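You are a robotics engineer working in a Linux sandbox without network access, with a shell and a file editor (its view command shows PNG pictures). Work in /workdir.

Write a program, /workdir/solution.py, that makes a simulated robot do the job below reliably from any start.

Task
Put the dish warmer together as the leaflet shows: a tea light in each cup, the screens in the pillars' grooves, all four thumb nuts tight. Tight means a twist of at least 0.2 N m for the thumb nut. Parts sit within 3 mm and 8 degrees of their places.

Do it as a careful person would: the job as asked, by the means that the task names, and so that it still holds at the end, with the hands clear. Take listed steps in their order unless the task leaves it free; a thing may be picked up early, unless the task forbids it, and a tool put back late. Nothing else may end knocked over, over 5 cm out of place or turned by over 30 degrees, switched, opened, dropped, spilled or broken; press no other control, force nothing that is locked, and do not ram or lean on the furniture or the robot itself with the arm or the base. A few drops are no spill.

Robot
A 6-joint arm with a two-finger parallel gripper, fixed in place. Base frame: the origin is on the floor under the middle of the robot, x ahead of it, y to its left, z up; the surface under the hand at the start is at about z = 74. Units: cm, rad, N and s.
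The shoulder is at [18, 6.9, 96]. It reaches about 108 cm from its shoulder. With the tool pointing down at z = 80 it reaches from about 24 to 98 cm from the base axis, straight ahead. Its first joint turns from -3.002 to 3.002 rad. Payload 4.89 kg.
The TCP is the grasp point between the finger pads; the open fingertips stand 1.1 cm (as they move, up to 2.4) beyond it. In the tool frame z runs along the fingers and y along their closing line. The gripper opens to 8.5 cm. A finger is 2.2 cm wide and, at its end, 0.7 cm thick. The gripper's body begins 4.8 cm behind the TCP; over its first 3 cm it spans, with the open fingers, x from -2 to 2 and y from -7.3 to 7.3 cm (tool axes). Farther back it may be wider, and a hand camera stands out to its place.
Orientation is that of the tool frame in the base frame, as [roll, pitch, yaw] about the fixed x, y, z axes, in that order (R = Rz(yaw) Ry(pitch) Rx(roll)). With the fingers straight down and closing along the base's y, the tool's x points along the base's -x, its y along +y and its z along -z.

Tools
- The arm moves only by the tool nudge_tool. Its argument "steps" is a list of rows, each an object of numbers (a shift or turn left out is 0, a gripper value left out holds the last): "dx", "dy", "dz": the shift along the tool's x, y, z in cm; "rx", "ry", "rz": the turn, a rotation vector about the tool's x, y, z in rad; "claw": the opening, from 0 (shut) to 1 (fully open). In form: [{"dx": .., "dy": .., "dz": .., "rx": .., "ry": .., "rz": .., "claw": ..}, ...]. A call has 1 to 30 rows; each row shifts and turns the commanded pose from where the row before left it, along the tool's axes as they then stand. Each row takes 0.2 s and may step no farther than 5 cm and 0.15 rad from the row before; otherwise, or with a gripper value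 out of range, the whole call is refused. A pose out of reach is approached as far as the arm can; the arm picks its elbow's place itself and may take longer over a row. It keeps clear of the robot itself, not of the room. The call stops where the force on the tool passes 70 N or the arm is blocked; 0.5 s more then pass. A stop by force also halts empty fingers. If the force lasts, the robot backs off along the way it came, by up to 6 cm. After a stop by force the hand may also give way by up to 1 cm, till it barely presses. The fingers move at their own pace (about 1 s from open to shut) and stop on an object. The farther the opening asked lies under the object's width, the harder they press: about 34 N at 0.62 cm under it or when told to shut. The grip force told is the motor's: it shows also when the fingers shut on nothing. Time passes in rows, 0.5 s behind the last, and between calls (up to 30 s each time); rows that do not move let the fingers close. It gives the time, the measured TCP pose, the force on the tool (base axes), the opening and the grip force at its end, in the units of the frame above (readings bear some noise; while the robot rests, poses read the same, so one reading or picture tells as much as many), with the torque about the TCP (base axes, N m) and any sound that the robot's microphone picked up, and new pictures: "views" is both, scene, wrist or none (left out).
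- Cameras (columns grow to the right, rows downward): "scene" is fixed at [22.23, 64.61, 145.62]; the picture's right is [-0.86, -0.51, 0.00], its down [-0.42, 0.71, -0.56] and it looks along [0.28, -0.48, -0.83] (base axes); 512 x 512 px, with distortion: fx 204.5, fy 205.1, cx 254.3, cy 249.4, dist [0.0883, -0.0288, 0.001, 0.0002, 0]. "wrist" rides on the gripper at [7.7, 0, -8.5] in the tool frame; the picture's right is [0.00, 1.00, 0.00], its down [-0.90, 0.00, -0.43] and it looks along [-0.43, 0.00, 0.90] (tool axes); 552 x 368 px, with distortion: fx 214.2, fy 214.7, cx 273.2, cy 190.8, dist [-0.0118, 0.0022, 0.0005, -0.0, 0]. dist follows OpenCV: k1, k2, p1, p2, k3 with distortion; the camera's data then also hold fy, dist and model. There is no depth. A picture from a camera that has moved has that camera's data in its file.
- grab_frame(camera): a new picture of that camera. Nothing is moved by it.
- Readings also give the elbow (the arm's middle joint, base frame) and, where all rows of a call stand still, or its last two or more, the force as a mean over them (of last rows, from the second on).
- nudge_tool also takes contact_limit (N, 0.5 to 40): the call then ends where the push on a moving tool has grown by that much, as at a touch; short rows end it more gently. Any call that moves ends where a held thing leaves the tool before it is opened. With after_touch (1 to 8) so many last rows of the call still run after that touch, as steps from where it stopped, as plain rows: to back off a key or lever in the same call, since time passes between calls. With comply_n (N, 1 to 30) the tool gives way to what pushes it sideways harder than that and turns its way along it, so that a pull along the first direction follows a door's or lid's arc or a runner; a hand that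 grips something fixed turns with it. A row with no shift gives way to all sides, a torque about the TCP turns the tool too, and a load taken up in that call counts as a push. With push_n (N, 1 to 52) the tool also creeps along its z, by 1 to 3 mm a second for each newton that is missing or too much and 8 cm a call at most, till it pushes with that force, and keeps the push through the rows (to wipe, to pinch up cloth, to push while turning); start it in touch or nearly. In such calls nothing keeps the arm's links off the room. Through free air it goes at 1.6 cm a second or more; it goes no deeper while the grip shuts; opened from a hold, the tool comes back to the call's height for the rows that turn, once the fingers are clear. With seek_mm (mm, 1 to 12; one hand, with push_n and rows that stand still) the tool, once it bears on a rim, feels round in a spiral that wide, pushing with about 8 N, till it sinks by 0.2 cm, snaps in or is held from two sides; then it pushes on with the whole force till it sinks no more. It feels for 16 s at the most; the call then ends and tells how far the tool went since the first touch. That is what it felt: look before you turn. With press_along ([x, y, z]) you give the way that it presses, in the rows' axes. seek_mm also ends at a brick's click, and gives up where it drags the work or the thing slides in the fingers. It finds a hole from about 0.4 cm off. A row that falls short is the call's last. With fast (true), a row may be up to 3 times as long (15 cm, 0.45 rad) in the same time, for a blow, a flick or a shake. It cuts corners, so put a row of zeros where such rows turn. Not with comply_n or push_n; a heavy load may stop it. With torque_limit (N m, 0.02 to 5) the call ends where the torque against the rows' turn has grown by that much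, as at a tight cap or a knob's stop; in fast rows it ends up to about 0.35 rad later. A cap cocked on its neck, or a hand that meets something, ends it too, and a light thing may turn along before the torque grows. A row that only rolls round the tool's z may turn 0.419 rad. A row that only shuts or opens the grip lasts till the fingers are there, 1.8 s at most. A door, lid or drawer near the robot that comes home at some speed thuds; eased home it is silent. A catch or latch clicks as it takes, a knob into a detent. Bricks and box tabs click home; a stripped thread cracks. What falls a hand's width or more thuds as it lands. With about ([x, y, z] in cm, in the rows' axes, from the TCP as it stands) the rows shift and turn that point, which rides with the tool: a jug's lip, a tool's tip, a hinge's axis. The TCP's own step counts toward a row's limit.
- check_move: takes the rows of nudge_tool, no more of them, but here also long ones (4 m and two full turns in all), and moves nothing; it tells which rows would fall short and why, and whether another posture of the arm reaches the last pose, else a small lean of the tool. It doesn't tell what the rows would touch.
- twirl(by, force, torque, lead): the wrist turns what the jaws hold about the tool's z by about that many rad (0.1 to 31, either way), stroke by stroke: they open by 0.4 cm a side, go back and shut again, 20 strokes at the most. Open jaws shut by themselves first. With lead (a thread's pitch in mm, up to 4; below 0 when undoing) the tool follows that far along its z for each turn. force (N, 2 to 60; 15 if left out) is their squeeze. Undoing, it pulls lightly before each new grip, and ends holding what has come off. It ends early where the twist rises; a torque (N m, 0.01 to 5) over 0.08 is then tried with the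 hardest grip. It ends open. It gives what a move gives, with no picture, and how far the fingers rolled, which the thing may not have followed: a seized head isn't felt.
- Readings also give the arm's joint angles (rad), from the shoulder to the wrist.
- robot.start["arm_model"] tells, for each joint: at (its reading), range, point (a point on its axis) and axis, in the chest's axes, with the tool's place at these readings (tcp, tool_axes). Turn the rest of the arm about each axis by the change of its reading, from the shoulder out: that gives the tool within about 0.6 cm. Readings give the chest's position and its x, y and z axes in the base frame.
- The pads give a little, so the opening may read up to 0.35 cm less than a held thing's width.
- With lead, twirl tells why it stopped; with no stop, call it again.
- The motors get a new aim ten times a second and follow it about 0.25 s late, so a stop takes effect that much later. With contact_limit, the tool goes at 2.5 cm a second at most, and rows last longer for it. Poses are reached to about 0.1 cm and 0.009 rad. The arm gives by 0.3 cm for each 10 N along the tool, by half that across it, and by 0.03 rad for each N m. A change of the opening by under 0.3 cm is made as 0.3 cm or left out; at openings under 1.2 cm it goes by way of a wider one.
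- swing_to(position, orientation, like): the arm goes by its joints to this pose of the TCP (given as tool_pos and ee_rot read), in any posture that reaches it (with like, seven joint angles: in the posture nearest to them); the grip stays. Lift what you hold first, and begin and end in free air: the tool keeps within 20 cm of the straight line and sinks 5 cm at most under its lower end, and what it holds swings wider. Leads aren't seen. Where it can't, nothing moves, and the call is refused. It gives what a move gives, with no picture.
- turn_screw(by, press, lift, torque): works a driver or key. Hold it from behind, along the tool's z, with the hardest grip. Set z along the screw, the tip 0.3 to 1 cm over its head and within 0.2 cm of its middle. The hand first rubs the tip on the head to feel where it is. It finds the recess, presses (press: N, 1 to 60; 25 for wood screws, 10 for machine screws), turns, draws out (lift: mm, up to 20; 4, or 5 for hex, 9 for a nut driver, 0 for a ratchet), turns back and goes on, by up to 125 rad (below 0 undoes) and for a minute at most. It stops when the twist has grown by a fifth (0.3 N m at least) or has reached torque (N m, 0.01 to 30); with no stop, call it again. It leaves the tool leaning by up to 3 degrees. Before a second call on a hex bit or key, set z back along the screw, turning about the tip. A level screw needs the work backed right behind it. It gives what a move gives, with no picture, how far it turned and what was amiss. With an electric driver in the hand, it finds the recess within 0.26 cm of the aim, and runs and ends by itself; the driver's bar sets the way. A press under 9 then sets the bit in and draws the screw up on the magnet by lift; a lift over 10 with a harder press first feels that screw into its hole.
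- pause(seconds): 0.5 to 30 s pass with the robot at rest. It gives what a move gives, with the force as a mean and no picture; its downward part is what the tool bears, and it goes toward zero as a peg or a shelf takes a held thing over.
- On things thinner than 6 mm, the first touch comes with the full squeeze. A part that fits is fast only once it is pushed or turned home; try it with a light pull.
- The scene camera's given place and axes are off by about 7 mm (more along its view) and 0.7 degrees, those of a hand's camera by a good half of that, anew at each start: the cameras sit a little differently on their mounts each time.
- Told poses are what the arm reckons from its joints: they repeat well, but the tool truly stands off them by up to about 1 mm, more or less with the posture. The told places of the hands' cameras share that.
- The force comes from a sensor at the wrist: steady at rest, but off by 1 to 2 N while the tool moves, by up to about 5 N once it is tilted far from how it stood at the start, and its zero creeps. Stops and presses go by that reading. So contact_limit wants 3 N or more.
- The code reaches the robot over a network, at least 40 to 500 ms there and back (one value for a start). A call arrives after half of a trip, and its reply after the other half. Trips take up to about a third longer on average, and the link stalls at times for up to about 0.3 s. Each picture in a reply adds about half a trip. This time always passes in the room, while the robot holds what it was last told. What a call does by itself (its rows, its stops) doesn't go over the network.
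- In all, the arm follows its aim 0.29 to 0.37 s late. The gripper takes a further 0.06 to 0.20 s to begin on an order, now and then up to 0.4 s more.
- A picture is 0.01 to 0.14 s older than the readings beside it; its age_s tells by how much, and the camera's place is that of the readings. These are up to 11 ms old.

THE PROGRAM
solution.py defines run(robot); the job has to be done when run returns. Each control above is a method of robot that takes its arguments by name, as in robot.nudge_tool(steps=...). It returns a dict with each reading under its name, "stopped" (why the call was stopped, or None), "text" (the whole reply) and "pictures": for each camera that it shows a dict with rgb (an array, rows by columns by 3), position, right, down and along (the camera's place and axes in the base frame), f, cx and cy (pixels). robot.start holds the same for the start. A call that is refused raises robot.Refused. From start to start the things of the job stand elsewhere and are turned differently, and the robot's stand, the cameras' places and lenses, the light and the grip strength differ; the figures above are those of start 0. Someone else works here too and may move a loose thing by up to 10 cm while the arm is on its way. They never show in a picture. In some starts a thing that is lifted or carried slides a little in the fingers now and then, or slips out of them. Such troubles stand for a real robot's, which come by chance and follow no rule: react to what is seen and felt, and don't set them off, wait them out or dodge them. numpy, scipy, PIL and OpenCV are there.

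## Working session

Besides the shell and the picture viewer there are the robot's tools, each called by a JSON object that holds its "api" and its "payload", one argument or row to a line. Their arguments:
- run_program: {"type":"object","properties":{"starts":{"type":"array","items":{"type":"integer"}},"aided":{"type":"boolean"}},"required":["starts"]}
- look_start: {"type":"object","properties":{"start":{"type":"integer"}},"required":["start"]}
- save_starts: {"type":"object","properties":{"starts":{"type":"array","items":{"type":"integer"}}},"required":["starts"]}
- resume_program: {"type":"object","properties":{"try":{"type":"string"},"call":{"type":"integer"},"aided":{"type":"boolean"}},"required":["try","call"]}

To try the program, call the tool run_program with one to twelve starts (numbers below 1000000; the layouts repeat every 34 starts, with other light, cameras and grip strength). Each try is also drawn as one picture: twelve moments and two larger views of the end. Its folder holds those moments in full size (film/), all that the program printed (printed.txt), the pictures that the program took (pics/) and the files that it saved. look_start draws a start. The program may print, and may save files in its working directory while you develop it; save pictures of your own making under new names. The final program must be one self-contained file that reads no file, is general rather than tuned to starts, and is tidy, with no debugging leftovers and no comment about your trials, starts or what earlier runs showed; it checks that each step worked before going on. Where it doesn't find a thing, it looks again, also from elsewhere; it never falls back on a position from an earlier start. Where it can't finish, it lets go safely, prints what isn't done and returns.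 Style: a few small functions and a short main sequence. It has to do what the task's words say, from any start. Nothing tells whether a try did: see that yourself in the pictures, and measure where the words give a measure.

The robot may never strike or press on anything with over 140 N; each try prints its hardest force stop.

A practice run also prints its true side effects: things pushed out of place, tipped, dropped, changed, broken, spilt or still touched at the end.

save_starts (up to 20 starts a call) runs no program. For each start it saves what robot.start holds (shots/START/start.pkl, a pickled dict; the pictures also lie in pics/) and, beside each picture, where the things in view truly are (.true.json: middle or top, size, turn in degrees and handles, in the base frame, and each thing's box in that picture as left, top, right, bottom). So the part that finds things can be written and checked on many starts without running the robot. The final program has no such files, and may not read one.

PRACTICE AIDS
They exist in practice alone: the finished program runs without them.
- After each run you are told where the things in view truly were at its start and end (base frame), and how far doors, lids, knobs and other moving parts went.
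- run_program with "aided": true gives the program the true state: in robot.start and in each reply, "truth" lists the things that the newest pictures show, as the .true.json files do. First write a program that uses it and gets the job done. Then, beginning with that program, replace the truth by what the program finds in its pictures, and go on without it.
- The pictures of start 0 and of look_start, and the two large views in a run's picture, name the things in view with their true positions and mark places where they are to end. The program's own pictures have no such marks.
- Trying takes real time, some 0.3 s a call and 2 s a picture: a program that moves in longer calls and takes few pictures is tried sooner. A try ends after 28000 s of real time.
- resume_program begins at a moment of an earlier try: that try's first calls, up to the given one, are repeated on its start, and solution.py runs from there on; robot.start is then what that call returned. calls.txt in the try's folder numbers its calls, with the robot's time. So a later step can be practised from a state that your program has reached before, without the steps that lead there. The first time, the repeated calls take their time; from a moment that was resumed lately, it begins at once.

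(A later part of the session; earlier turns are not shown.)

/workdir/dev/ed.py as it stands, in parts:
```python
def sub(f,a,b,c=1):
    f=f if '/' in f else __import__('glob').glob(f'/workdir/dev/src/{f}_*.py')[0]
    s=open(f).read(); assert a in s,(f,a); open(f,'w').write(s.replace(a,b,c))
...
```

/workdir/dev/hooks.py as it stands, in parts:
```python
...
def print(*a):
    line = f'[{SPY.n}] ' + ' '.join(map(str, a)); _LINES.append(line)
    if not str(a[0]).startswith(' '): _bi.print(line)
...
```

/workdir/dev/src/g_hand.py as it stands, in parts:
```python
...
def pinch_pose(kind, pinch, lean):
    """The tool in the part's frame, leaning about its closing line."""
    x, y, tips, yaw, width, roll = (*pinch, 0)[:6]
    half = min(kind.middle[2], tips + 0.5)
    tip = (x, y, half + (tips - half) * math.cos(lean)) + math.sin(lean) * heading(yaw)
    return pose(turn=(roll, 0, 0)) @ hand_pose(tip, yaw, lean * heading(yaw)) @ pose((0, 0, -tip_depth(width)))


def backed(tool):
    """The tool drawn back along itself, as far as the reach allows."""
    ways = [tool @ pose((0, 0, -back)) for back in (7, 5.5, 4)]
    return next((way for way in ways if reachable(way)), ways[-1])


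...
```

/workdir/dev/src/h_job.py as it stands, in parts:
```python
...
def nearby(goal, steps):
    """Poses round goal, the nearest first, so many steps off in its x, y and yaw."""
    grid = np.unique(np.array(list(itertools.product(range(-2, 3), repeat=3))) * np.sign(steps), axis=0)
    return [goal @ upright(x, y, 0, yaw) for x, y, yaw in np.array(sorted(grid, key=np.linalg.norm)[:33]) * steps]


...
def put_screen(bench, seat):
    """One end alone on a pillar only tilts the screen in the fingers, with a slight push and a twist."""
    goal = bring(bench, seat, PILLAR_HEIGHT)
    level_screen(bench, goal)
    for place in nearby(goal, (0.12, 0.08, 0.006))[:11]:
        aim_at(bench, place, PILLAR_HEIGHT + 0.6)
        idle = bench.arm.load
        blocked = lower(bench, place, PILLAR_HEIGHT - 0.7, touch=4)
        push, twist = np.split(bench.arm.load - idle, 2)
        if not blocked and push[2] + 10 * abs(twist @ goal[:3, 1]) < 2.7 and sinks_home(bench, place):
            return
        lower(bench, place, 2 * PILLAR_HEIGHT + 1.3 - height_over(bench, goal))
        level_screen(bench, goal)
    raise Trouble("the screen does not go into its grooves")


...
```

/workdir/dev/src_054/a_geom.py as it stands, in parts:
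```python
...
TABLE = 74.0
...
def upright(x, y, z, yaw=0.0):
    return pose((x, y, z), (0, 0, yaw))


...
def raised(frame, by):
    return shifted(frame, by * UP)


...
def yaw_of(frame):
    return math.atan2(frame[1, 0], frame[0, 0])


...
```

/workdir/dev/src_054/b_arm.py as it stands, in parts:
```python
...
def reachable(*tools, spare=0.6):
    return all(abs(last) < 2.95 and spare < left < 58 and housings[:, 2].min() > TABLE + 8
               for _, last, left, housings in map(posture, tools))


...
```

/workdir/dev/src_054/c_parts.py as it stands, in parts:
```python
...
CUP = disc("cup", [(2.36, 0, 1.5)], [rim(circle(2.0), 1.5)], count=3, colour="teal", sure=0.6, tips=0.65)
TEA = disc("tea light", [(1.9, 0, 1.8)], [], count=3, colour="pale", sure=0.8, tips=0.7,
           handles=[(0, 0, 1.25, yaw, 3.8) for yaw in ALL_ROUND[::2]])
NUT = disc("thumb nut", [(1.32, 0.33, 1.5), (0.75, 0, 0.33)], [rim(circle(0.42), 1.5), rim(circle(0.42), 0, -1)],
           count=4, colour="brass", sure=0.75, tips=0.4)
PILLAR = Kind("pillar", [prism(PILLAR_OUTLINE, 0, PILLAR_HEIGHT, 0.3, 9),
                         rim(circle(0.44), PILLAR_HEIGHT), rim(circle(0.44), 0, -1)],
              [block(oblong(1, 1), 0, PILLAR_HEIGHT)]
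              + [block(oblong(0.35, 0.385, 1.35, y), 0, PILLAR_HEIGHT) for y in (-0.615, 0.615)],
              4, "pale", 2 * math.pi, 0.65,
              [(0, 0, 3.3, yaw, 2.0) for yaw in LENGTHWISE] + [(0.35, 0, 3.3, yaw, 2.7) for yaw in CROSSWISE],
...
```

```bash
cd /workdir && cat dev/src/g_hand.py
```

```text
# ---------------------------------------------------------------- taking and putting down

ANY_LEAN = ALL_ROUND
OPEN_BY, RELEASE_BY = 1.7, 1.1


def pinch_pose(kind, pinch, lean):
    """The tool in the part's frame, leaning about its closing line."""
    x, y, tips, yaw, width, roll = (*pinch, 0)[:6]
    half = min(kind.middle[2], tips + 0.5)
    tip = (x, y, half + (tips - half) * math.cos(lean)) + math.sin(lean) * heading(yaw)
    return pose(turn=(roll, 0, 0)) @ hand_pose(tip, yaw, lean * heading(yaw)) @ pose((0, 0, -tip_depth(width)))


def backed(tool):
    """The tool drawn back along itself, as far as the reach allows."""
    ways = [tool @ pose((0, 0, -back)) for back in (7, 5.5, 4)]
    return next((way for way in ways if reachable(way)), ways[-1])


def grips(bench, thing, goals, pinches, leans):
    """The ways to grip the thing so that the hand stays off the table here, and at one of the goals
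    meets it only just before the thing does."""
    def level(tool):
        return tool[2, 2] < -0.5 and abs(tool[2, 1]) < 0.2
    floors = [carry(place, thing.kind.points)[:, 2].min() for place in (thing.pose, *goals)]
    for pinch, lean in itertools.product(pinches, leans):
        start, fingers = pinch_pose(thing.kind, pinch, lean), hand_boxes(pinch[4])
        if not (level(thing.pose @ start) and reachable(thing.pose @ start)):
            continue
        for goal, floor in zip(goals, floors[1:]):
            hold = start
            if level(goal @ hold):
                for place, limit in ((thing.pose, max(TABLE, floors[0] + min(0.18, pinch[2]))), (goal, floor - 0.25)):
                    lift = max(0, limit - lowest(place @ hold, fingers))
                    hold = inverse(place) @ raised(place @ hold, lift)
                if math.dist(hold[:3, 3], start[:3, 3]) < (1.5 if thing.kind.large else 0.9):
                    yield thing.pose @ hold, goal @ hold, pinch[4]


def best_grip(bench, thing, goals, pinches, leans):
    """The tool's pose at the thing and at a goal, and the width there, with the most room
    for the hand and for the camera's sight. After each trouble it favours another side."""
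    cloud, rooms = bench.cloud(thing), {}

    def room(tool, opening, above):
        key = (tool.round(2).tobytes(), opening)
        if key not in rooms:
            ways = raised(tool, above), raised(tool, 3), backed(tool)
            rooms[key] = min(clearance(way, hand_boxes(opening), cloud) for way in ways)
        return rooms[key]

    def effort(grip):
        here, there, width = grip
        return (sum(8 * math.acos(min(1, -tool[2, 2])) ** 2 + 0.1 * posture(tool)[1] ** 2 for tool in (here, there))
                + 0.15 * abs(posture(here)[1] - posture(bench.arm.tool)[1]) + width / 2
                + 0.3 * bench.troubles * math.cos(posture(here)[1] + 2.4 * bench.troubles)
                + 0.1 * math.dist(carry(there, (7.7, 0, 0))[:2], bench.base.middle[:2]))

    best, most = None, 0.1
    for grip in sorted(grips(bench, thing, goals, pinches, leans), key=effort):
        free = min(room(grip[0], grip[2] + OPEN_BY, 0), room(grip[1], grip[2] + RELEASE_BY, 1.0),
                   0.3 + clearance(grip[0], SIGHT_LINE, cloud), 1.0)
        if free > most + 0.02:
            best, most = grip, free
        if most == 1.0:
            break
    return best


def shut_on(bench, thing, width):
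    """Shuts the fingers, on a tea light's thin foil only gently."""
    bench.arm.fingers(width - 0.4 if thing.kind is TEA else 0, look=True)


def missed(bench, thing, how):
    """A part that the fingers miss may lie another way up. One missed again and again is sought anew."""
    bench.strayed.add(thing.kind)
    if bench.troubles > 1 and thing.kind is not BASE:
        bench.forget(thing)
    raise Trouble(how)


def take(bench, thing, goals, pinches, leans=(0,)):
    """Looks at the thing from close by and grips it. Returns the goal that this grip suits, or
    None where no grip suits any, or the closer look shows the thing to lie another way up."""
    arm, name, up = bench.arm, thing.kind.name, thing.up
    for looks in range(6):
        grip = best_grip(bench, thing, goals, pinches, leans)
        if grip is None or thing.up @ up < 0.95:
            return None
        here, there, width = grip
        if looks and apart(backed(here), arm.tool) < 1.5 and np.linalg.norm(turn_of(here @ inverse(arm.tool))) < 0.15:
            break
        before = thing.pose
        notice(bench, bench.travel(backed(here), width + OPEN_BY), thing)
        if thing not in bench.things:
            raise Trouble(f"the {name} is not where it was seen")
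        if looks > 1 and np.allclose(before, thing.pose, atol=0.2):
            here = thing.pose @ inverse(before) @ here
            break
    else:
        raise Trouble(f"the looks at the {name} do not agree")
    arm.move(backed(here), width + OPEN_BY)
    if arm.move(here, step=1.5, touch=6) and math.dist(arm.tool[:3, 3], here[:3, 3]) > 0.3:
        missed(bench, thing, f"the fingers met something over the {name}")
    shut_on(bench, thing, width)
    empty = arm.opening < 0.1 or arm.reply["grasp_force"] < 2
    if empty or abs(arm.opening - width) > (0.7 if thing.fallen and thing.kind.large else 0.35):
        missed(bench, thing, f"the fingers shut to {arm.opening:.1f} cm on the {name}")
    return there @ inverse(here) @ thing.pose if hold(bench, thing, here) else None


def hold(bench, thing, aim):
    """Sees how the thing sits in the fingers that shut on it at aim. Lets go if it is the other way up."""
    bench.held, bench.grip, thing.held = thing, inverse(aim) @ thing.pose, True
    bench.grip[2, 3] += (inverse(bench.arm.tool) @ aim)[2, 3]
    view = bench.view()
    if thing.kind is SCREEN and bench.arm.opening < 1:
        check_screen(bench, view)
    elif thing.kind in bench.strayed and not thing.kind.large and wrong_way_up(thing, view):
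        let_go(bench)
        thing.pose = thing.turned_over().pose
    else:
        fit_held(bench, view, (0.15, 0.08, 0.02, 0, 0, 0.01))
    if bench.base.gap(thing.middle) > 0:
        thing.home = thing.pose
    return thing.held


def fit_held(bench, view, doubt):
    frame = view.tool.copy()
    frame[:3, 3] = carry(view.tool, (0, 0, tip_depth(bench.arm.opening) - 0.7))
    fit(bench.held, [view], frame, doubt, bench.others(bench.held), reaches=(4, 2, 1.5))
    bench.grip = inverse(view.tool) @ bench.held.pose


def check_held(bench, view):
    """Sees whether the part has slid down in the fingers, and where it is now."""
    thing, before = bench.held, bench.held.pose
    sweep(thing, view, np.outer(np.arange(0, 1.2, 0.1), -UP))
    doubt = (0.03, 0.04, 0.15, 0, 0.04 if thing.kind is PILLAR else 0.005, 0.01)
    if before[2, 3] - thing.pose[2, 3] < 0.15:
        thing.pose, doubt = before, (0.04, 0.04, 0.02, 0, 0.003, 0.004)
    fit_held(bench, view, doubt)
    if support(thing, view)[0] < 0.3:
        raise Trouble(f"the {thing.kind.name} does not show in the fingers")


def check_screen(bench, view):
    """Sees how far along a level screen is held, by where it stops standing out from both sides:
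    at the corner of its top and, seen from beyond its end, again at that of its foot."""
    screen, along = bench.held, np.arange(8.3, 12.5, 0.02)
    fit_held(bench, view, (0, 0.05, 0, 0, 0, 0.004))
    way = np.sign(screen.pose[:3, 0] @ view.tool[:3, 0])
    lines = carry(screen.pose, [[(way * x, y, SCREEN.size[2]) for x in along] for y in (-0.3, 0, 0.3)])
    left, top, right = sample(view.light, view.project(lines)) ** 0.45
    ridge = np.minimum(np.linalg.norm(top - left, axis=1), np.linalg.norm(top - right, axis=1))
    before, after = (np.convolve(ridge, half, "valid") for half in np.repeat(np.eye(2)[::-1], 5, axis=1) / 5)
    ends, drops = along[4:-5] + 0.01, (before - after) / (before + after + 0.3)
    eye = carry(inverse(screen.pose), view.camera[:3, 3]) * (way, 1, 1)
    feet = ends + np.maximum(eye[0] - ends, 0) * SCREEN.size[2] / eye[2]
    end = ends[np.argmax(drops + 0.6 * np.interp(feet, ends, drops))]
    bench.grip = bench.grip @ pose((way * (end - SCREEN.size[0] / 2), 0, 0))
    screen.pose = view.tool @ bench.grip
    if support(screen, view)[0] < 0.3:
        raise Trouble("the screen does not show in the fingers")


def let_go(bench):
    bench.release()
    bench.arm.fingers(bench.arm.opening + RELEASE_BY)
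    bench.arm.move(backed(bench.arm.aim), step=2, look=True)


def put_down(bench, goal):
    """Sets the held part down by touch, however it sits in the fingers."""
    tool, thing = goal @ inverse(bench.grip), bench.held
    bench.travel(raised(tool, 6))
    for _ in range(3):
        bench.arm.move(raised(tool, -0.6), step=1, touch=8 if thing.kind is SCREEN else 4)
        if bench.arm.tool[2, 3] < tool[2, 3] + 0.5:
            break
    let_go(bench)
    thing.pose = goal


def free_places(bench, thing):
    """Places on bare table in easy reach; first those that are near, roomy and far from its edge."""
    bare = cv2.erode(cv2.morphologyEx(np.uint8(bench.bare > 0.7), cv2.MORPH_CLOSE, np.ones((7, 7))), np.ones((15, 15)))
    cells = GROUND[(bare > 0) & (bench.table() > 18) & (abs(np.linalg.norm(GROUND - SHOULDER, axis=2) - 65) < 18)]
    room = np.min([other.gap(cells) for other in bench.others(thing)], axis=0) - thing.kind.size.max() / 2
    inside = np.minimum(at_ground(bench.table(False), cells), 18)
    return cells[np.argsort(np.linalg.norm(cells - thing.middle, axis=1) - 8 * np.minimum(room, 20) - 3 * inside)]


def as_it_lies(thing):
    return shifted(thing.pose, -thing.middle * (1, 1, 0) - thing.floor * UP)


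def put_back(bench):
    """Sets the held part down at its home or, if the hand has no room or reach for that, at a free place."""
    arm, thing, cloud = bench.arm, bench.held, bench.cloud()
    arm.move(raised(arm.aim, max(0.5, TABLE + CARRY_HEIGHT - lowest(arm.aim, bench.boxes(arm.opening)))))
    places = [thing.home] + [upright(*place, yaw) @ as_it_lies(Thing(thing.kind, thing.home))
                             for place in free_places(bench, thing)[:1] for yaw in ALL_ROUND]
    put_down(bench, max(places, key=lambda place: all(
        clearance(raised(place @ inverse(bench.grip), z), hand_boxes(arm.opening), cloud) > 0 for z in (0, CARRY_HEIGHT))))


def shove(bench, thing):
    """Draws a part that cannot be gripped to where it has more room, with the shut fingers pressed
    on it. A leaning screen is drawn only lengthwise. Tells whether the fingers got on the part."""
    cloud, arm, inside = bench.cloud(thing), bench.arm, bench.table(False)
    ways = [6 * heading(yaw_of(thing.pose) + turn) for turn in ALL_ROUND
            if thing.kind is not SCREEN or abs(math.sin(turn)) * thing.up[2] < 0.3]
    ways = [way for way in ways if at_ground(inside, thing.middle + way) > 3]
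    ways.sort(key=lambda way: 0.05 * abs(math.dist(thing.middle + way, SHOULDER) - 65)
              + sum((thing.gap(cloud - share * way) < room).sum() for share, room in ((0.3, 0.1), (0.6, 0.1), (1, 2))))
    top = thing.middle + (thing.middle[2] - thing.floor) * (thing.kind is not SCREEN) * UP
    for way in ways[:6]:
        for lean, yaw in itertools.product((0 * way, 0.3 * heading(azimuth(top)), -0.05 * way, -0.09 * way), ALL_ROUND[::2]):
            tool = hand_pose(top, yaw, lean) @ pose((0, 0, -tip_depth(0)))
            if all(clearance(at, hand_boxes(0), cloud) > 0.3 for at in (backed(tool), tool, shifted(tool, way))):
                bench.travel(backed(tool), 0)
                met = arm.move(tool @ pose((0, 0, 1.4)), step=1, touch=4) or thing.kind is SCREEN
                if met:
                    arm.move(shifted(arm.aim, way), step=0.5, push=7)
                    thing.pose = shifted(thing.pose, way)
                arm.move(backed(arm.aim))
                return met
    return False


def make_room(bench, thing):
    """Looks closely at a small part that no grip suits, shoves it, and sees how it lies then."""
    for tool in over(bench, thing.middle, azimuth(thing.middle), 15):
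        notice(bench, bench.travel(tool, FULL_OPENING), thing)
    if thing not in bench.things:
        return
    if not shove(bench, thing):
        return bench.forget(thing)
    bench.things.remove(thing)
    bench.strayed.add(thing.kind)
    look_below(bench)


def fetch(bench, thing):
    """Sets a small part down at a free place: upright if one grip can do that, else on its edge,
    which is half way there, else as it lies but turned. A pillar is alike at both ends."""
    kind, up, place = thing.kind, thing.up, free_places(bench, thing)[0]
    standing = [np.eye(4)] + [Rest(kind, FLIPPED).pose] * (kind is PILLAR)
    on_edge = [Rest(kind, ON_EDGE).pose @ pose(turn=spin * UP) for spin in ALL_ROUND[:12] if up[2] < -0.5]
    for rests, yaws, handles in ((standing, ALL_ROUND[::3], ()), (on_edge, ALL_ROUND[::3], ()),
                                 ([as_it_lies(thing)], ALL_ROUND[5:13:2], kind.handles)):
        goals = [upright(*place, yaw) @ rest for yaw in yaws for rest in rests]
        goal = take(bench, thing, goals, [*kind.pinches, *handles], ANY_LEAN)
        if goal is not None:
            put_down(bench, goal)
            if kind is PILLAR and thing.up[2] < -0.5:
                thing.pose = thing.turned_over().pose
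            return
        if thing.up @ up < 0.95:
            return
    make_room(bench, thing)


def lift_off(bench, thing):
    """Takes a small part off the base however it lies there, and sees how it comes to lie on the table."""
    arm, kind, place = bench.arm, thing.kind, free_places(bench, thing)[0]
    goals = [upright(*place, yaw) @ as_it_lies(thing) for yaw in ALL_ROUND[::6]]
    grip = best_grip(bench, thing, goals, [*kind.pinches, *kind.handles], ANY_LEAN)
    if grip is None:
        raise Trouble(f"there is no room to grip the {kind.name} that lies on the base")
    here, there, width = grip
    bench.travel(backed(here), width + OPEN_BY)
    arm.move(here, step=1.5, touch=6)
    shut_on(bench, thing, width)
    if arm.opening < 1:
        raise Trouble(f"the fingers missed the {kind.name} that lies on the base")
    bench.things.append(thing)
    bench.held, bench.grip, thing.held = thing, inverse(arm.tool) @ thing.pose, True
    thing.home = there @ inverse(here) @ thing.pose
    put_down(bench, thing.home)
    bench.things.remove(thing)
    look_below(bench)


def first_legs(bench, thing, farthest, near_enough):
    """The first legs of clear ways over the table, straight or else with one bend, after which a
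    large part is near_enough; the short ones first."""
    cloud, inside = bench.cloud(thing), bench.table(False)
    cloud = cloud[(cloud[:, 2] < TABLE + thing.kind.size[2]) & (thing.gap(cloud) < farthest + 3)]
    wanted = min(2.0, 0.9 * thing.gap(cloud).min(initial=3))
    legs = [length * heading(azimuth(thing.middle) + math.pi + turn) for length in np.linspace(0, farthest, 14)[1:]
            for turn in sorted(np.linspace(-1.6, 1.6, 17), key=abs)]

    def clear(start, leg):
        return (at_ground(inside, thing.middle + start + leg) > 6
                and all(thing.gap(cloud - start - share * leg).min(initial=3) >= wanted for share in np.linspace(1, 0.1, 10)))

    def last_legs(start):
        return (leg for leg in legs if np.linalg.norm(start + leg) < farthest + 0.1
                and near_enough(shifted(thing.pose, start + leg)) and clear(start, leg))

    yield from last_legs(0)
    yield from (leg for leg in legs if clear(0, leg) and list(itertools.islice(last_legs(leg), 1)))


def drag(bench, thing, farthest, near_enough):
    """Draws a large part over the table toward a place where it is near_enough. The heavy base goes
    by its middle cup: that is pressed into its ring meanwhile, and the pull allows for the arm's give."""
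    arm, pinches, leans = bench.arm, [*thing.kind.pinches, *thing.kind.handles], np.arange(-6, 7) * math.pi / 18
    for leg in itertools.islice(first_legs(bench, thing, farthest, near_enough), 12):
        if take(bench, thing, [shifted(thing.pose, leg)], pinches, leans) is not None:
            if thing.kind is BASE:
                give = (0.6 + 0.3 * bench.troubles) * leg / np.linalg.norm(leg)
                arm.move(shifted(arm.aim, leg + give), step=0.3, push=12)
            else:
                arm.move(shifted(arm.aim, leg), step=1, touch=10)
            let_go(bench)
            thing.pose = upright(*thing.pose[:2, 3], TABLE, yaw_of(thing.pose))
            return
    raise Trouble(f"there is no clear way to draw the {thing.kind.name} nearer")


# ---------------------------------------------------------------- a fallen screen

SCOOP_OPENING = 3.0
SCREEN_LEANS = (0, 0.17, -0.17, 0.35, -0.35)


def face_shows(sheet, view, others):
    """The solid angle of what is in view of a screen's face, and that of the part of it that has its colour."""
    points = carry(sheet.pose, [(x, 0, z) for x in spread(-10.4, 10.4, 20) for z in spread(0, 4.6, 10)])
    pixels, rays = view.project(points), points - view.camera[:3, 3]
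    angles = abs(rays @ sheet.pose[:3, 1]) / np.linalg.norm(rays, axis=1) ** 3 * sample(view.clear, pixels)
    angles *= ~view.hidden(points, others) & (points[:, 2] > TABLE - 0.3)
    return angles.sum(), angles @ sample(view.masks[SHEET.colour], pixels)


def fit_fallen(place, views, others):
    """The screen near a place, at any height and slope, that explains most of the pictures, if any does."""
    options, screens = [], [other for other in others if other.kind is SCREEN]
    for view, roll, floor in itertools.product(views, np.arange(-2, 4) * math.pi / 6, (0.5, 2.5)):
        rest = Rest(SHEET, (roll, 0, 0), (0.3, 0.7), floor)
        sheets = (Thing(SHEET, guess) for guess, _ in guesses(view, SHEET, rest, (*place[:2], TABLE), 6))
        for sheet in itertools.islice((sheet for sheet in sheets if not view.hidden(sheet.middle[None], screens)[0]), 1):
            settle(sheet, view, 1.0, rest.turns, others)
            frame = upright(*sheet.middle, yaw_of(sheet.pose))
            fit(sheet, views, frame, (0.5, 0.5, 1, 0.3, 0.1, 0.05), others, reaches=(9, 6, 4, 3, 2, 1.5))
            shown, matched = np.sum([face_shows(sheet, view, others) for view in views], axis=0)
            edges = np.mean([support(sheet, view, others)[0] for view in views])
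            top = sheet.middle + sheet.pose[:3, 2] * np.sign(sheet.up[2]) * SHEET.middle[2]
            new = all(np.linalg.norm(other.points - top, axis=1).min() > 0.6 for other in screens)
            if new and edges > 0.52 and matched > 0.55 * shown > 0.02:
                options.append(((2 * matched - shown) * (edges - 0.45), Thing(SCREEN, sheet.pose)))
    return max(options, key=lambda option: option[0], default=(0, None))[1]


def find_fallen(bench, place, yaw):
    """Looks at a place from three sides, and notes and returns the screen that lies or stands there.
    Its pose is so chosen that its y and z point upward."""
    yaw = azimuth(place) + wrap(yaw - azimuth(place), math.pi)
    views = [bench.travel(tool, FULL_OPENING) for aside in (-8, 8, 0) for tool in over(bench, place, yaw, 17, 0, aside)]
    screen = fit_fallen(place, views, bench.things)
    if screen is None:
        return None
    screen = screen if screen.up[2] > 0 else screen.turned_over()
    screen.pose = raised(screen.pose, max(0, TABLE - screen.floor)) @ pose(turn=math.pi * (screen.up[1] < 0) * UP)
    if not screen.fallen:
        screen.pose = upright(*carry(screen.pose, SCREEN.size[2] * UP) - SCREEN.size[2] * UP, yaw_of(screen.pose))
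    bench.things.append(screen)
    return screen


def search_screens(bench):
    """Measures fallen screens anew, and looks for missing ones at the rack and on the base."""
    fallen = [screen for screen in bench.loose(SCREEN) if screen.fallen]
    bench.things = bench.others(*fallen)
    for place in (*fallen, *bench.of(RACK), bench.base):
        if bench.missing(SCREEN):
            find_fallen(bench, place.middle, yaw_of(place.pose))


def scoops(bench, screen, lying, goals):
    """The ways to slide one finger under the screen's upper edge and tip it up about the lower one.
    Each is the tool's pose under the edge, its pose for shutting, the screen's pose then, and a goal."""
    plate = [(x, y, PLATE_TOP) for x in spread(-13.5, 13.5, 36) for y in spread(-7.5, 7.5, 20)]
    cloud, boxes = np.vstack([bench.cloud(screen), carry(bench.base.pose, plate)]), hand_boxes(SCOOP_OPENING)

    def clear(*tools):
        return all(lowest(tool, boxes) > TABLE + 0.05 and clearance(tool, boxes, cloud) > 0.05 for tool in tools)

    sides = [side for side in (lying, Thing(SCREEN, lying).turned_over().pose) if side[2, 2] > -0.15]
    for (tips, gap), x, slope, lean, side, yaw in itertools.product(
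            ((2.6, 0.5), (3.0, 0.5), (3.3, 0.35)), (2, 1.1, 2.8, 0.3, 3.6), (0.6, 0.8, 1.1, 1.35), SCREEN_LEANS, sides, LENGTHWISE):
        way, rise = np.sign(side[2, 1]), max(0, slope - math.asin(side[2, 2]))
        grip = pinch_pose(SCREEN, (-x * math.cos(yaw), 0, tips, yaw, 0.3), lean)
        tipped = side @ pose(turn=(-way * rise, 0, 0))
        aside = way * tipped[:3, 1] * (SCOOP_OPENING / 2 - 0.15 - gap)
        under = shifted(tipped @ grip, (side - tipped)[:3, 2] * SCREEN.size[2] + aside)
        if rise < 0.75 and clear(under, backed(under), tipped @ grip, raised(tipped @ grip, 3)):
            for goal in goals:
                if all(clearance(raised(goal @ grip, z), hand_boxes(1.4), cloud) > 0.5 for z in (1, 9)):
                    yield under, tipped @ grip, tipped, goal


def scoop(bench, screen, under, shut, tipped):
    arm = bench.arm
    bench.travel(backed(under), SCOOP_OPENING)
    arm.move(under, step=1, touch=6)
    arm.move(shut, step=0.7)
    arm.fingers(0)
    arm.move(raised(arm.aim, 1.5), step=1, look=True)
    if not 0.1 < arm.opening < 0.7:
        raise Trouble("the fingers did not get the fallen screen by its faces")
    screen.pose = raised(tipped, 1.5)
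    try:
        hold(bench, screen, arm.aim)
    finally:
        slots = [rack.pose @ slot @ pose(turn=yaw * UP) for rack in bench.of(RACK) for slot in SLOTS for yaw in LENGTHWISE]
        slots = [slot for slot in slots if reachable(slot @ inverse(bench.grip))
                 and all(apart(slot, other.pose) > 2 for other in bench.of(SCREEN) if other is not screen)]
        screen.home = slots[0] if slots else upright(*free_places(bench, screen)[0], yaw_of(tipped))


def prop_up(bench, screen, goals):
    """Takes a fallen screen by its long edges and lets it slide off the tea lights, so that it comes
    to lean on them with its foot at the pillars. Tells whether there was room for that."""
    def sloping(frame, y, z, slope):
        return frame @ pose((0, y, z), (math.pi / 2 - slope, 0, 0))

    slope = math.asin(screen.up[2])
    width = SCREEN.size[2] * math.cos(slope) + SCREEN.size[1] * math.sin(slope)
    pinches = [(x, -SCREEN.size[2] / 2 * math.cos(slope), -0.45, yaw, width, slope - math.pi / 2)
               for x in (0, -5, 5, -9, 9, -10, 10) for yaw in LENGTHWISE]
    for frame in (bench.base.pose @ upright(0, 0, PLATE_TOP, yaw) for yaw in LENGTHWISE):
        free = all(carry(inverse(frame), other.middle)[1] < 0 for other in bench.seated(SCREEN))
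        if free and any(scoops(bench, screen, sloping(frame, 4.4, 0.1, 0.74), goals)):
            if take(bench, screen, [sloping(frame, 4.0, 3.0, slope)], pinches, SCREEN_LEANS) is not None:
                put_down(bench, sloping(frame, 4.0, 1.35, 0.5))
                return True
    return False


def take_fallen(bench, screen, goals):
    """Grips a fallen screen by its faces, if need be after propping it up for that. Returns the goal
    that the grip suits, or None where it is not there or there is no room at it."""
    for _ in range(3):
        bench.things.remove(screen)
        sighted, screen = screen, find_fallen(bench, screen.middle, yaw_of(screen.pose))
        if screen is None:
            return bench.mirages.append(sighted)
        if not screen.fallen:
            return take(bench, screen, goals, SCREEN.pinches, SCREEN_LEANS)
        if screen.up[2] > 0.2 or bench.troubles % 2:
            for *poses, goal in scoops(bench, screen, screen.pose, goals):
                scoop(bench, screen, *poses)
                return goal
        if not prop_up(bench, screen, goals):
            return None
```

```bash
cd /workdir && cat dev/src/c_parts.py | sed -n 1,140p; cat dev/exp_part.py; cat dev/build.sh; cat dev/ed.py
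```

```text
# ---------------------------------------------------------------- the parts

PLATE_TOP, RING_HEIGHT, ROD_TOP, CUP_FLOOR, PILLAR_HEIGHT, RAIL = 1.2, 0.5, 9.1, 0.5, 6.2, 0.5
THREAD_PITCH, RACK_TOP = 1.25, 2.1
SLOTS = [upright(0, y, 0.6) for y in (-2.5, 2.5)]
RINGS = (-6.8, 0.0, 6.8)
RODS = [(11.5 * sx, 5.5 * sy) for sx, sy in SIGNS]
BARS = (-6.8, -2.27, 2.27, 6.8)
ALL_ROUND, LENGTHWISE, CROSSWISE = np.arange(24) * math.pi / 12, (0, math.pi), (math.pi / 2, -math.pi / 2)


def circle(radius, x=0.0, y=0.0):
    angles = np.linspace(0, 2 * math.pi, int(12 + 10 * radius), endpoint=False)
    return (x, y) + radius / math.cos(angles[1] / 2) * np.c_[np.cos(angles), np.sin(angles)]


def oblong(half_x, half_y, x=0.0, y=0.0):
    return (x, y) + np.array([(-1, -1), (1, -1), (1, 1), (-1, 1)]) * (half_x, half_y)


def spread(start, end, count):
    return np.linspace(start, end, 2 * max(1, round(count)) + 1)[1::2]


def prism(outline, low, high, spacing=0.4, posts=3, creases=True):
    """Samples of a prism's edges, posts of them on each upright one. A row holds the point, the
    tangent, the normals of the two faces, and whether the edge shows when both faces do."""
    ends = np.roll(outline, -1, axis=0)
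    ways = np.array([heading(math.atan2(y, x)) for x, y in ends - outline])
    outs, rows = np.cross(ways, UP), []
    for start, end, way, out, before in zip(outline, ends, ways, outs, np.roll(outs, 1, axis=0)):
        for point in spread(start, end, max(math.dist(start, end) / spacing, 3 * (len(outline) == 4))):
            rows += [[*point, high, *way, *UP, *out, creases], [*point, low, *way, *-UP, *out, creases]]
        rows += [[*start, z, *UP, *before, *out, creases and before @ out < 0.5] for z in spread(low, high, posts)]
    return np.array(rows, float)


def rim(outline, z, facing=1):
    """Samples of a hole's edge in a face that looks up (1) or down (-1)."""
    rows = prism(outline, z, z)
    rows = rows[rows[:, 8] == facing]
    rows[:, 9:12] = rows[:, 6:9]
    return rows


def plate_edges():
    """The plate's bevelled top edge, trusted only from well inside, where it hides its own shadow."""
    rows = prism(oblong(13.5, 7.5), 0, PLATE_TOP - 0.13, creases=False)
    rows[:, 11] = 0.24
    return rows[rows[:, 8] == 1]


def screen_edges():
    """A screen's edges. From steeply above only its bright top counts, and the ends of that fourfold."""
    rows = prism(oblong(10.4, 0.15), 0, 4.6, 0.5, 14, False)
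    rows[:, [8, 11]] -= 0.5 * (rows[:, [8, 11]] == 0)
    return np.vstack([rows, *[rows[(rows[:, 8] == 1) & (abs(rows[:, 9]) > 0.5)]] * 3])


def block(outline, low, high):
    return [(*outline.min(0), low), (*outline.max(0), high)]


def round_blocks(radius, low, high):
    return [block(oblong(radius * math.cos(a), radius * math.sin(a)), low, high) for a in (0.4, 0.8, 1.2)]


class Kind:
    """One sort of part.

    edges and blocks are its shape, and period is the turn about z that leaves it the same. It is
    taken as found where the share sure of its edges shows. A pinch is (x, y, the height of the
    fingertips, the hand's yaw, width, and maybe a roll of all that about x). It is put in place by
    its pinches, and may be shifted by its handles too.
    """

    def __init__(self, name, edges, blocks, count=0, colour=None, period=0.0, sure=0.6, pinches=(), handles=()):
        self.name, self.count, self.colour, self.period, self.sure = name, count, colour, period, sure
        self.edges, self.blocks, self.pinches, self.handles = np.vstack(edges), np.array(blocks, float), pinches, handles
        tops = [(x, y, hi[2]) for lo, hi in self.blocks for x in spread(lo[0], hi[0], 1) for y in spread(lo[1], hi[1], 1)]
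        self.points = np.unique(np.vstack([self.edges[:, :3], *self.blocks, tops]), axis=0)
        self.middle = (self.points.min(0) + self.points.max(0)) / 2
        self.size = np.ptp(self.points, axis=0)
        self.large = bool(self.size.max() > 10)


def by_its_ends(height):
    """The pinches of a part that lies on its side by its top and its foot."""
    return [(0, height / 2, -0.5, yaw, height, math.pi / 2) for yaw in LENGTHWISE]


def disc(name, tiers, holes, tips, handles=(), **more):
    """A round part made of tiers (radius, low, high), the widest and highest first."""
    return Kind(name, [prism(circle(radius), *heights) for radius, *heights in tiers] + holes,
                [box for tier in tiers for box in round_blocks(*tier)],
                pinches=[(0, 0, tips, yaw, 2 * tiers[0][0]) for yaw in ALL_ROUND],
                handles=[*handles, *by_its_ends(tiers[0][2])], **more)


PILLAR_OUTLINE = np.array([(-1, -1), (1.7, -1), (1.7, -0.23), (1, -0.23), (1, 0.23), (1.7, 0.23), (1.7, 1), (-1, 1)])
GRATE_PRISMS = ([(oblong(13.5, 1.4, y=y), 0, RAIL) for y in (-5.5, 5.5)]
                + [(oblong(0.44, 6.5, x=x), RAIL, 2.3) for x in BARS])
LEAFLET_PRISMS = [(oblong(14 - z / 2.4, 21.5, x=14 + z / 2.4), z, z + 1.5) for z in np.arange(0, 26, 1.5)]

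BASE = Kind("base", [plate_edges()] + [prism(circle(0.35, *rod), PLATE_TOP, ROD_TOP, 1, 10, False) for rod in RODS],
            [block(oblong(13.3, 7.3), 0, 1.0)], 1, "dark", math.pi, 0.62,
            handles=[(0, 0, PLATE_TOP + 0.7, yaw, 4.72) for yaw in LENGTHWISE])
CUP = disc("cup", [(2.36, 0, 1.5)], [rim(circle(2.0), 1.5)], count=3, colour="teal", sure=0.6, tips=0.65)
TEA = disc("tea light", [(1.9, 0, 1.8)], [], count=3, colour="pale", sure=0.8, tips=0.7,
           handles=[(0, 0, 1.25, yaw, 3.8) for yaw in ALL_ROUND[::2]])
NUT = disc("thumb nut", [(1.32, 0.33, 1.5), (0.75, 0, 0.33)], [rim(circle(0.42), 1.5), rim(circle(0.42), 0, -1)],
           count=4, colour="brass", sure=0.75, tips=0.4)
PILLAR = Kind("pillar", [prism(PILLAR_OUTLINE, 0, PILLAR_HEIGHT, 0.3, 9),
                         rim(circle(0.44), PILLAR_HEIGHT), rim(circle(0.44), 0, -1)],
              [block(oblong(1, 1), 0, PILLAR_HEIGHT)]
              + [block(oblong(0.35, 0.385, 1.35, y), 0, PILLAR_HEIGHT) for y in (-0.615, 0.615)],
              4, "pale", 2 * math.pi, 0.65,
              [(0, 0, 3.3, yaw, 2.0) for yaw in LENGTHWISE] + [(0.35, 0, 3.3, yaw, 2.7) for yaw in CROSSWISE],
              by_its_ends(PILLAR_HEIGHT))
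SCREEN = Kind("screen", [screen_edges()], [block(oblong(10.4, 0.15), 0, 4.6)],
              2, "copper", math.pi, 0.75, [(-2 * math.cos(yaw), 0, 3.2, yaw, 0.3) for yaw in LENGTHWISE],
              [(x, 0, 3.4, yaw, 0.3) for x in (0, -4, 4, -6, 6) for yaw in LENGTHWISE])
SHEET = Kind("screen", [prism(oblong(10.4, 0.15), 0, 4.6, 0.5, 9, False)], SCREEN.blocks, 0, "rust", math.pi)
GRATE = Kind("grate", [prism(*part, 0.6, 1, False) for part in GRATE_PRISMS] + [rim(circle(0.47, *rod), RAIL) for rod in RODS],
             [block(*part) for part in GRATE_PRISMS], 1, "red", math.pi, 0.68,
             [(0, 0, 1.0, yaw, 5.5) for yaw in CROSSWISE],
             [(x, y, 1.0, yaw, 1.0) for x in BARS[::3] for y in (0, -2.5, 2.5, -5.4, 5.4) for yaw in CROSSWISE]
             + [(*rod, 0.12, yaw, 2.8) for rod in RODS for yaw in LENGTHWISE])
RACK = Kind("rack", [prism(oblong(7, y), 0, 0.6) for y in (1, 2, 3, 4)] + [prism(oblong(1, 4, x), 0, RACK_TOP) for x in (-6, 6)],
            [block(oblong(7, 4), 0, 0.6)])
LEAFLET = Kind("leaflet", [prism(*part, 1.5, 1) for part in LEAFLET_PRISMS], [block(*part) for part in LEAFLET_PRISMS[2::4]])
KINDS = (BASE, GRATE, SCREEN, CUP, NUT, PILLAR, TEA)


class Rest:
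    """One way in which a part can lie on the table: its pose there, the heights at which it shows
    its colour, the turns at which to look for it, and the finer turns to try round each of those."""

    def __init__(self, kind, turn=(0, 0, 0), levels=(1.0,), lift=0.0):
        points = carry(pose(turn=turn), kind.points)

_next_step = next_step
_draw = draw_base_in
DRAWN = []
def draw_base_in(bench):
    a = bench.base.pose.copy()
    try: _draw(bench); DRAWN.append(1)
    finally: print('drawn', round(farthest_rod(a), 2), '->', round(farthest_rod(bench.base.pose), 2), 'by', round(apart(a, bench.base.pose), 2))
def next_step(bench):
    if DRAWN or bench.calibrated and len(bench.seated(SCREEN)) == 2: return None
    return _next_step(bench)
_aim_at = aim_at
def aim_at(bench, place, height):
    _aim_at(bench, place, height)
    if bench.held.kind is SCREEN:
        o = SPY.grab_frame(camera='wrist'); now = bench.arm.tool @ bench.grip
        T = lambda n: [t for t in o.get('truth', []) if t['name'] == n]
        s = sorted(T('wind screen'), key=lambda t: math.dist(t['centre'][:2], now[:2, 3]))[:1]
        b = inverse(bench.base.pose)
        print('    aim', (b @ place)[:2, 3].round(2), round(wrap(yaw_of(b @ place), math.pi), 4), 'now', (b @ now)[:2, 3].round(2), round(wrap(yaw_of(b @ now), math.pi), 4), 'truth', [carry(b, t['centre']).round(2) for t in s])
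#!/bin/sh
cd /workdir; cat dev/src/*.py dev/hooks.py > solution.py; python -c "import solution"; rm -rf __pycache__
def sub(f,a,b,c=1):
    f=f if '/' in f else __import__('glob').glob(f'/workdir/dev/src/{f}_*.py')[0]
    s=open(f).read(); assert a in s,(f,a); open(f,'w').write(s.replace(a,b,c))
def between(f,a,b,new):
    f=f if '/' in f else __import__('glob').glob(f'/workdir/dev/src/{f}_*.py')[0]
    s=open(f).read(); i=s.index(a); j=s.index(b,i) if b else len(s); open(f,'w').write(s[:i]+new+s[j:])
```

```bash
cd /workdir && cat dev/src/a_geom.py dev/src/b_arm.py; ls; ls tries | tail -30
```

```text
"""Puts the dish warmer together: cups, tea lights, pillars, screens, grate and thumb nuts.

Lengths are in cm and angles in rad. A pose is a 4 x 4 matrix in the robot's base frame. The origin
of a part is the middle of its underside (of a pillar: the middle of the bore), with z up.
"""
import itertools
import math

import cv2
import numpy as np
from scipy.spatial.transform import Rotation

TABLE = 74.0
UP = np.array([0.0, 0.0, 1.0])
SIGNS = list(itertools.product((1, -1), repeat=2))


class Trouble(Exception):
    """A step did not work out; the message tells what was seen or felt."""


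# ---------------------------------------------------------------- poses

def pose(place=(0, 0, 0), turn=(0, 0, 0)):
    matrix = np.eye(4)
    matrix[:3, :3] = cv2.Rodrigues(np.array(turn, float))[0]
    matrix[:3, 3] = place
    return matrix


def upright(x, y, z, yaw=0.0):
    return pose((x, y, z), (0, 0, yaw))


def shifted(frame, by):
    return pose(by) @ frame


def raised(frame, by):
    return shifted(frame, by * UP)


def inverse(frame):
    return np.linalg.inv(frame)


def carry(frame, points):
    return np.asarray(points) @ frame[:3, :3].T + frame[:3, 3]


def turn_of(frame):
    return Rotation.from_matrix(frame[:3, :3]).as_rotvec()


def yaw_of(frame):
    return math.atan2(frame[1, 0], frame[0, 0])


def wrap(angle, period=2 * math.pi):
    return (angle + period / 2) % period - period / 2


def heading(yaw):
    return np.array([math.cos(yaw), math.sin(yaw), 0.0])


def apart(a, b):
    """Level distance between two poses."""
    return math.dist(a[:2, 3], b[:2, 3])


def hand_pose(place, yaw, lean=(0, 0, 0)):
    """The tool pointing down with its camera facing along yaw, the fingertips swung out by lean."""
    return pose(place, np.cross(lean, UP)) @ pose(turn=yaw * UP) @ np.diag([-1.0, 1, -1, 1])


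def yaw_and_lean(tool):
    out = tool[:3, 2] * (1, 1, 0)
    lean = out / np.sinc(math.acos(np.clip(-tool[2, 2], -1, 1)) / math.pi)
    level = pose(turn=np.cross(UP, lean)) @ tool
    return math.atan2(-level[1, 0], -level[0, 0]), lean


# ---------------------------------------------------------------- the arm

SHOULDER = np.array([6.0, 0.0, 96.0])
SIDE_OFFSET, WRIST_LINK, HAND_LENGTH, STRETCH = 13.4, 10.04, 24.18, 81.7
FULL_OPENING = 8.5
SIGHT_LINE = np.linspace((6, 0, -6), (2.3, 0, -1), 4)[:, None] + np.outer((-1, 1), (1.2, 1.5, 1))


def azimuth(place):
    return math.atan2(place[1] - SHOULDER[1], place[0] - SHOULDER[0])


def posture(tool):
    """First and last joint angle, the reach left over, and the middles of the wrist's housings."""
    wrist = tool[:3, 3] - HAND_LENGTH * tool[:3, 2]
    first = azimuth(wrist) - math.asin(min(1, SIDE_OFFSET / math.dist(wrist[:2], SHOULDER[:2])))
    side = heading(first + math.pi / 2)
    link = np.cross(tool[:3, 2], side)
    link /= np.linalg.norm(link)
    knuckle = wrist - WRIST_LINK * link
    forearm = knuckle - SIDE_OFFSET * side
    last = math.atan2(-link @ tool[:3, 1], -link @ tool[:3, 0])
    return first, -last, STRETCH - math.dist(forearm, SHOULDER), np.array([wrist, knuckle, forearm])


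def reachable(*tools, spare=0.6):
    return all(abs(last) < 2.95 and spare < left < 58 and housings[:, 2].min() > TABLE + 8
               for _, last, left, housings in map(posture, tools))


def straight_way(start, goal, step=4.5):
    """Poses from start to goal, turning the way that the last joint's range allows."""
    (yaw, lean), (end_yaw, end_lean) = yaw_and_lean(start), yaw_and_lean(goal)
    (first, last), (end_first, end_last) = posture(start)[:2], posture(goal)[:2]
    swing = end_first - first - end_last + last
    swing += wrap(end_yaw - yaw - swing)
    shift = goal[:3, 3] - start[:3, 3]
    count = math.ceil(max(np.linalg.norm(shift) / step, 0.5,
                          math.hypot(swing, 1.3 * np.linalg.norm(end_lean - lean)) / 0.135))
    return [hand_pose(start[:3, 3] + s * shift, yaw + s * swing, lean + s * (end_lean - lean))
            for s in np.linspace(0, 1, count + 1)]


def tip_depth(opening):
    """How far the fingertips stand beyond the TCP."""
    return float(np.interp(opening, (2.7, 3.8, 4.8, 6.5, 7.5, 8.5), (2.42, 2.3, 2.14, 1.8, 1.5, 1.11)))


def hand_boxes(opening):
    """Boxes round the fingers, their links, the body and the camera, in the tool frame."""
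    half, tip = opening / 2, tip_depth(opening)
    finger = [((-1.1, half, tip - 3.9), (1.1, half + 0.9, tip)),
              ((-1.4, half + 0.3, tip - 4.5), (1.4, half + 1.5, tip - 0.9)),
              ((-1.9, half, -5.5), (1.9, min(half + 4.0, 7.3), tip - 3.6))]
    mirrored = [((lo[0], -hi[1], lo[2]), (hi[0], -lo[1], hi[2])) for lo, hi in finger]
    body = [((-2, -7.3, -9), (2, 7.3, -4.8)), ((-6, -4, -22), (4, 4, -7)), ((4, -2.3, -12), (10.3, 2.3, -7.2))]
    return np.array(finger + mirrored + body)


def lowest(tool, boxes):
    """The height of the lowest corner of boxes in the tool frame."""
    return tool[2, 3] + (boxes * tool[2, :3]).min(1).sum(1).min()


def clearance(tool, boxes, cloud):
    """How far the hand's boxes and the wrist stay from a cloud of points and from the arm's inner
    limits; below 0 out of reach."""
    if not reachable(tool):
        return -1.0
    left, housings = posture(tool)[2:]
    local = carry(inverse(tool), cloud)
    local = local[(abs(local) < abs(boxes).max((0, 1)) + 3).all(1), None]
    outside = np.maximum(np.maximum(boxes[:, 0] - local, local - boxes[:, 1]), 0)
    wrist = np.linalg.norm(cloud[cloud[:, 2] > TABLE + 3, None] - housings, axis=2)
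    return min(np.linalg.norm(outside, axis=2).min(initial=3), wrist.min(initial=10) - 7, (58 - left) / 3)


class Arm:
    """Moves the tool to absolute poses. The robot takes steps from its last aim and does not tell
    that aim, so it is estimated from the readings."""

    def __init__(self, robot):
        self.robot = robot
        self.read(robot.start)
        self.lose_aim()

    def read(self, reply):
        self.reply = reply
        self.tool = pose(reply["tool_pos"], Rotation.from_euler("xyz", reply["ee_rot"]).as_rotvec())
        self.opening = reply["gripper_width"]
        return reply

    @property
    def load(self):
        """The force and the torque on the tool."""
        return np.r_[self.reply["contact_force"], self.reply["ft_torque"]]

    def lose_aim(self):
        self.aim, self.doubt = self.tool.copy(), np.diag([0.06] * 3 + [0.004] * 3) ** 2

    def track_aim(self, goal):
        """One Kalman step: a wrong idea of the aim's turn shows as a miss that grows with the way."""
        spread = np.eye(6)
        spread[:3, 3:] = np.cross(goal[:3, 3] - self.aim[:3, 3], np.eye(3))
        doubt = spread @ self.doubt @ spread.T + np.diag([0.003] * 3 + [0.0001] * 3) ** 2
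        miss = np.r_[self.tool[:3, 3] - goal[:3, 3], turn_of(self.tool @ inverse(goal))]
        if np.linalg.norm(miss[:3]) > 0.7 or np.linalg.norm(miss[3:]) > 0.03:
            return self.lose_aim()
        gain = doubt @ np.linalg.inv(doubt + np.diag([0.04] * 3 + [0.003] * 3) ** 2)
        fix = gain @ miss
        self.aim, self.doubt = pose(turn=fix[3:]) @ goal, doubt - gain @ doubt
        self.aim[:3, 3] = goal[:3, 3] + fix[:3]

    def move(self, goal, opening=None, step=4.5, look=False, touch=None, push=None):
        """Goes straight to goal. With touch (N) it stops at a contact, and tells whether it did.
        With push (N) it keeps pressing along the fingers on the way."""
        way = straight_way(self.aim, goal, step)
        way += [way[-1]] * (2 if look else 0)
        for i in range(0, len(way) - 1, 30):
            leg = way[i:i + 31]
            rows = [dict(zip(("dx", "dy", "dz", "rx", "ry", "rz"), map(float, [*d[:3, 3], *turn_of(d)])))
                    for d in (inverse(a) @ b for a, b in zip(leg, leg[1:]))]
            if opening is not None:
                rows[0]["claw"] = float(np.clip(opening / FULL_OPENING, 0, 1))
            options = {"contact_limit": touch} if touch else {"push_n": push} if push else {}
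            if look and i + 31 >= len(way):
                options["views"] = "wrist"
            if self.read(self.robot.nudge_tool(steps=rows, **options))["stopped"]:
                return self.stopped(goal, touch)
        if touch:
            self.aim = goal.copy()
        elif push:
            self.lose_aim()
        else:
            self.track_aim(goal)
        return False

    def stopped(self, goal, touch):
        why = self.reply["stopped"]
        if not touch or "as much as was asked" not in why:
            self.lose_aim()
            raise Trouble(why)
        line = goal[:3, 3] - self.aim[:3, 3]
        line /= np.linalg.norm(line)
        self.aim = shifted(self.aim, line * (line @ (self.tool[:3, 3] - self.aim[:3, 3])))
        self.doubt[:3, :3] += np.outer(line, line) * 0.1 ** 2
        return True

    def dial(self, goal, tolerance):
        """Goes to goal until its turn is met; the arm ignores small turns, so it swings away first."""
        for _ in range(8):
            self.move(goal)
            if np.linalg.norm(turn_of(self.tool @ inverse(goal)) * (0.5, 0.5, 1)) < tolerance:
                return
            self.move(goal @ pose(turn=(0, 0, 0.04)))
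        self.move(goal)

    def fingers(self, opening, look=False):
        row = {"claw": float(np.clip(opening / FULL_OPENING, 0, 1))}
        self.read(self.robot.nudge_tool(steps=[row, {"dz": 0.0}], **({"views": "wrist"} if look else {})))

dev
pics
runs
shots
solution.py
start0ls: cannot access 'tries': No such file or directory
```

```bash
cd /workdir && python - <<'E'
import sys; sys.path.insert(0,'dev')
from ed import *
sub('g','give = (0.6 + 0.3 * bench.troubles)','give = (1.1 + 0.5 * bench.troubles)')
sub('h','''    return [goal @ upright(x, y, 0, yaw) for x, y, yaw in np.array(sorted(grid, key=np.linalg.norm)[:33]) * steps]''',
'''    order = np.argsort(np.linalg.norm(grid * (0.9, 1, 1.1), axis=1), kind="stable")
    return [goal @ upright(x, y, 0, yaw) for x, y, yaw in grid[order[:33]] * steps]''')
sub('h','nearby(goal, (0.12, 0.08, 0.006))[:11]','nearby(goal, (0.1, 0.08, 0.006))[:11]')
E
cat dev/src/*.py > /tmp/s.py; cd /tmp && python - <<'E'
import s, numpy as np, math
from s import *
for p in nearby(np.eye(4),(0.1,0.08,0.006))[:13]: print(p[:2,3].round(2), round(yaw_of(p),3), end=' | ')
print()
for kind in (TEA,CUP,NUT,PILLAR):
  for lean in (0,15,30,45,52,60):
    best=0
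    for r in np.arange(85,115,0.25):
        T=upright(r,0,TABLE)
        ok=False
        for pinch in [*kind.pinches,*kind.handles]:
            for sg in (1,-1):
                t=T@pinch_pose(kind,pinch,sg*math.radians(lean))
                if abs(t[2,1])<0.2 and t[2,2]<-0.45 and reachable(t) and reachable(backed(t)) and reachable(raised(t,3)): ok=True;break
            if ok:break
        if ok: best=r
    print(kind.name,lean,best)
E
ls /workdir/runs | tail -12; tail -30 /workdir/runs/057*24*/printed.txt
```

```text
[0. 0.] 0.0 | [-0.1  0. ] 0.0 | [0.1 0. ] 0.0 | [ 0.   -0.08] 0.0 | [0.   0.08] 0.0 | [0. 0.] -0.006 | [0. 0.] 0.006 | [-0.1  -0.08] 0.0 | [-0.1   0.08] 0.0 | [ 0.1  -0.08] 0.0 | [0.1  0.08] 0.0 | [-0.1  0. ] -0.006 | [-0.1  0. ] 0.006 | 
tea light 0 97.5
tea light 15 104.0
tea light 30 109.5
tea light 45 112.75
tea light 52 113.25
tea light 60 107.0
cup 0 97.5
cup 15 104.0
cup 30 109.25
cup 45 112.5
cup 52 113.25
cup 60 105.75
thumb nut 0 97.5
thumb nut 15 104.25
thumb nut 30 109.5
thumb nut 45 112.75
thumb nut 52 113.25
thumb nut 60 106.0
pillar 0 97.25
pillar 15 104.0
pillar 30 109.5
pillar 45 113.0
pillar 52 113.75
pillar 60 93.75
054_start90
054_start92
054_start93
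054_start94
054_start95
055_start86
056_start86
057_start21
057_start24
057_start77
057_start86
057_start88
[215] fetch tea light [ 81.  -77.1  74.9] up [0. 0. 1.]
[216] fetch tea light [ 81.  -77.1  74.9] up [0. 0. 1.]
[217] fetch tea light [ 81.  -77.1  74.9] up [0. 0. 1.]
[218] fetch tea light [ 81.  -77.1  74.9] up [0. 0. 1.]
[219] fetch tea light [ 81.  -77.1  74.9] up [0. 0. 1.]
[220] Trouble: the tea light cannot be gripped.
[226] fetch tea light [ 81.  -77.1  74.9] up [0. 0. 1.]
[227] fetch tea light [ 81.  -77.2  74.9] up [0. 0. 1.]
[228] fetch tea light [ 81.  -77.2  74.9] up [0. 0. 1.]
[229] fetch tea light [ 81.  -77.2  74.9] up [0. 0. 1.]
[230] fetch tea light [ 81.  -77.1  74.9] up [0. 0. 1.]
[231] fetch tea light [ 81.  -77.1  74.9] up [0. 0. 1.]
[232] fetch tea light [ 81.  -77.2  74.9] up [0. 0. 1.]
[233] fetch tea light [ 81.  -77.2  74.9] up [0. 0. 1.]
[234] fetch tea light [ 81.  -77.2  74.9] up [0. 0. 1.]
[235] fetch tea light [ 81.  -77.2  74.9] up [0. 0. 1.]
[236] Trouble: the tea light cannot be gripped.
[242] fetch tea light [ 81.  -77.1  74.9] up [0. 0. 1.]
[243] fetch tea light [ 81.  -77.2  74.9] up [0. 0. 1.]
[244] fetch tea light [ 81.  -77.2  74.9] up [0. 0. 1.]
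[245] fetch tea light [ 81.  -77.1  74.9] up [0. 0. 1.]
[246] fetch tea light [ 81.  -77.2  74.9] up [0. 0. 1.]
[247] fetch tea light [ 81.  -77.2  74.9] up [0. 0. 1.]
[248] fetch tea light [ 81.  -77.1  74.9] up [0. 0. 1.]
[249] fetch tea light [ 81.  -77.2  74.9] up [0. 0. 1.]
[250] fetch tea light [ 81.  -77.2  74.9] up [0. 0. 1.]
[251] fetch tea light [ 81.  -77.1  74.9] up [0. 0. 1.]
[252] Trouble: the tea light cannot be gripped.
[258] Not in place: 1 x grate, 2 x screen, 4 x thumb nut, 4 x pillar, 1 x tea light
cpu 221 seated 5
```

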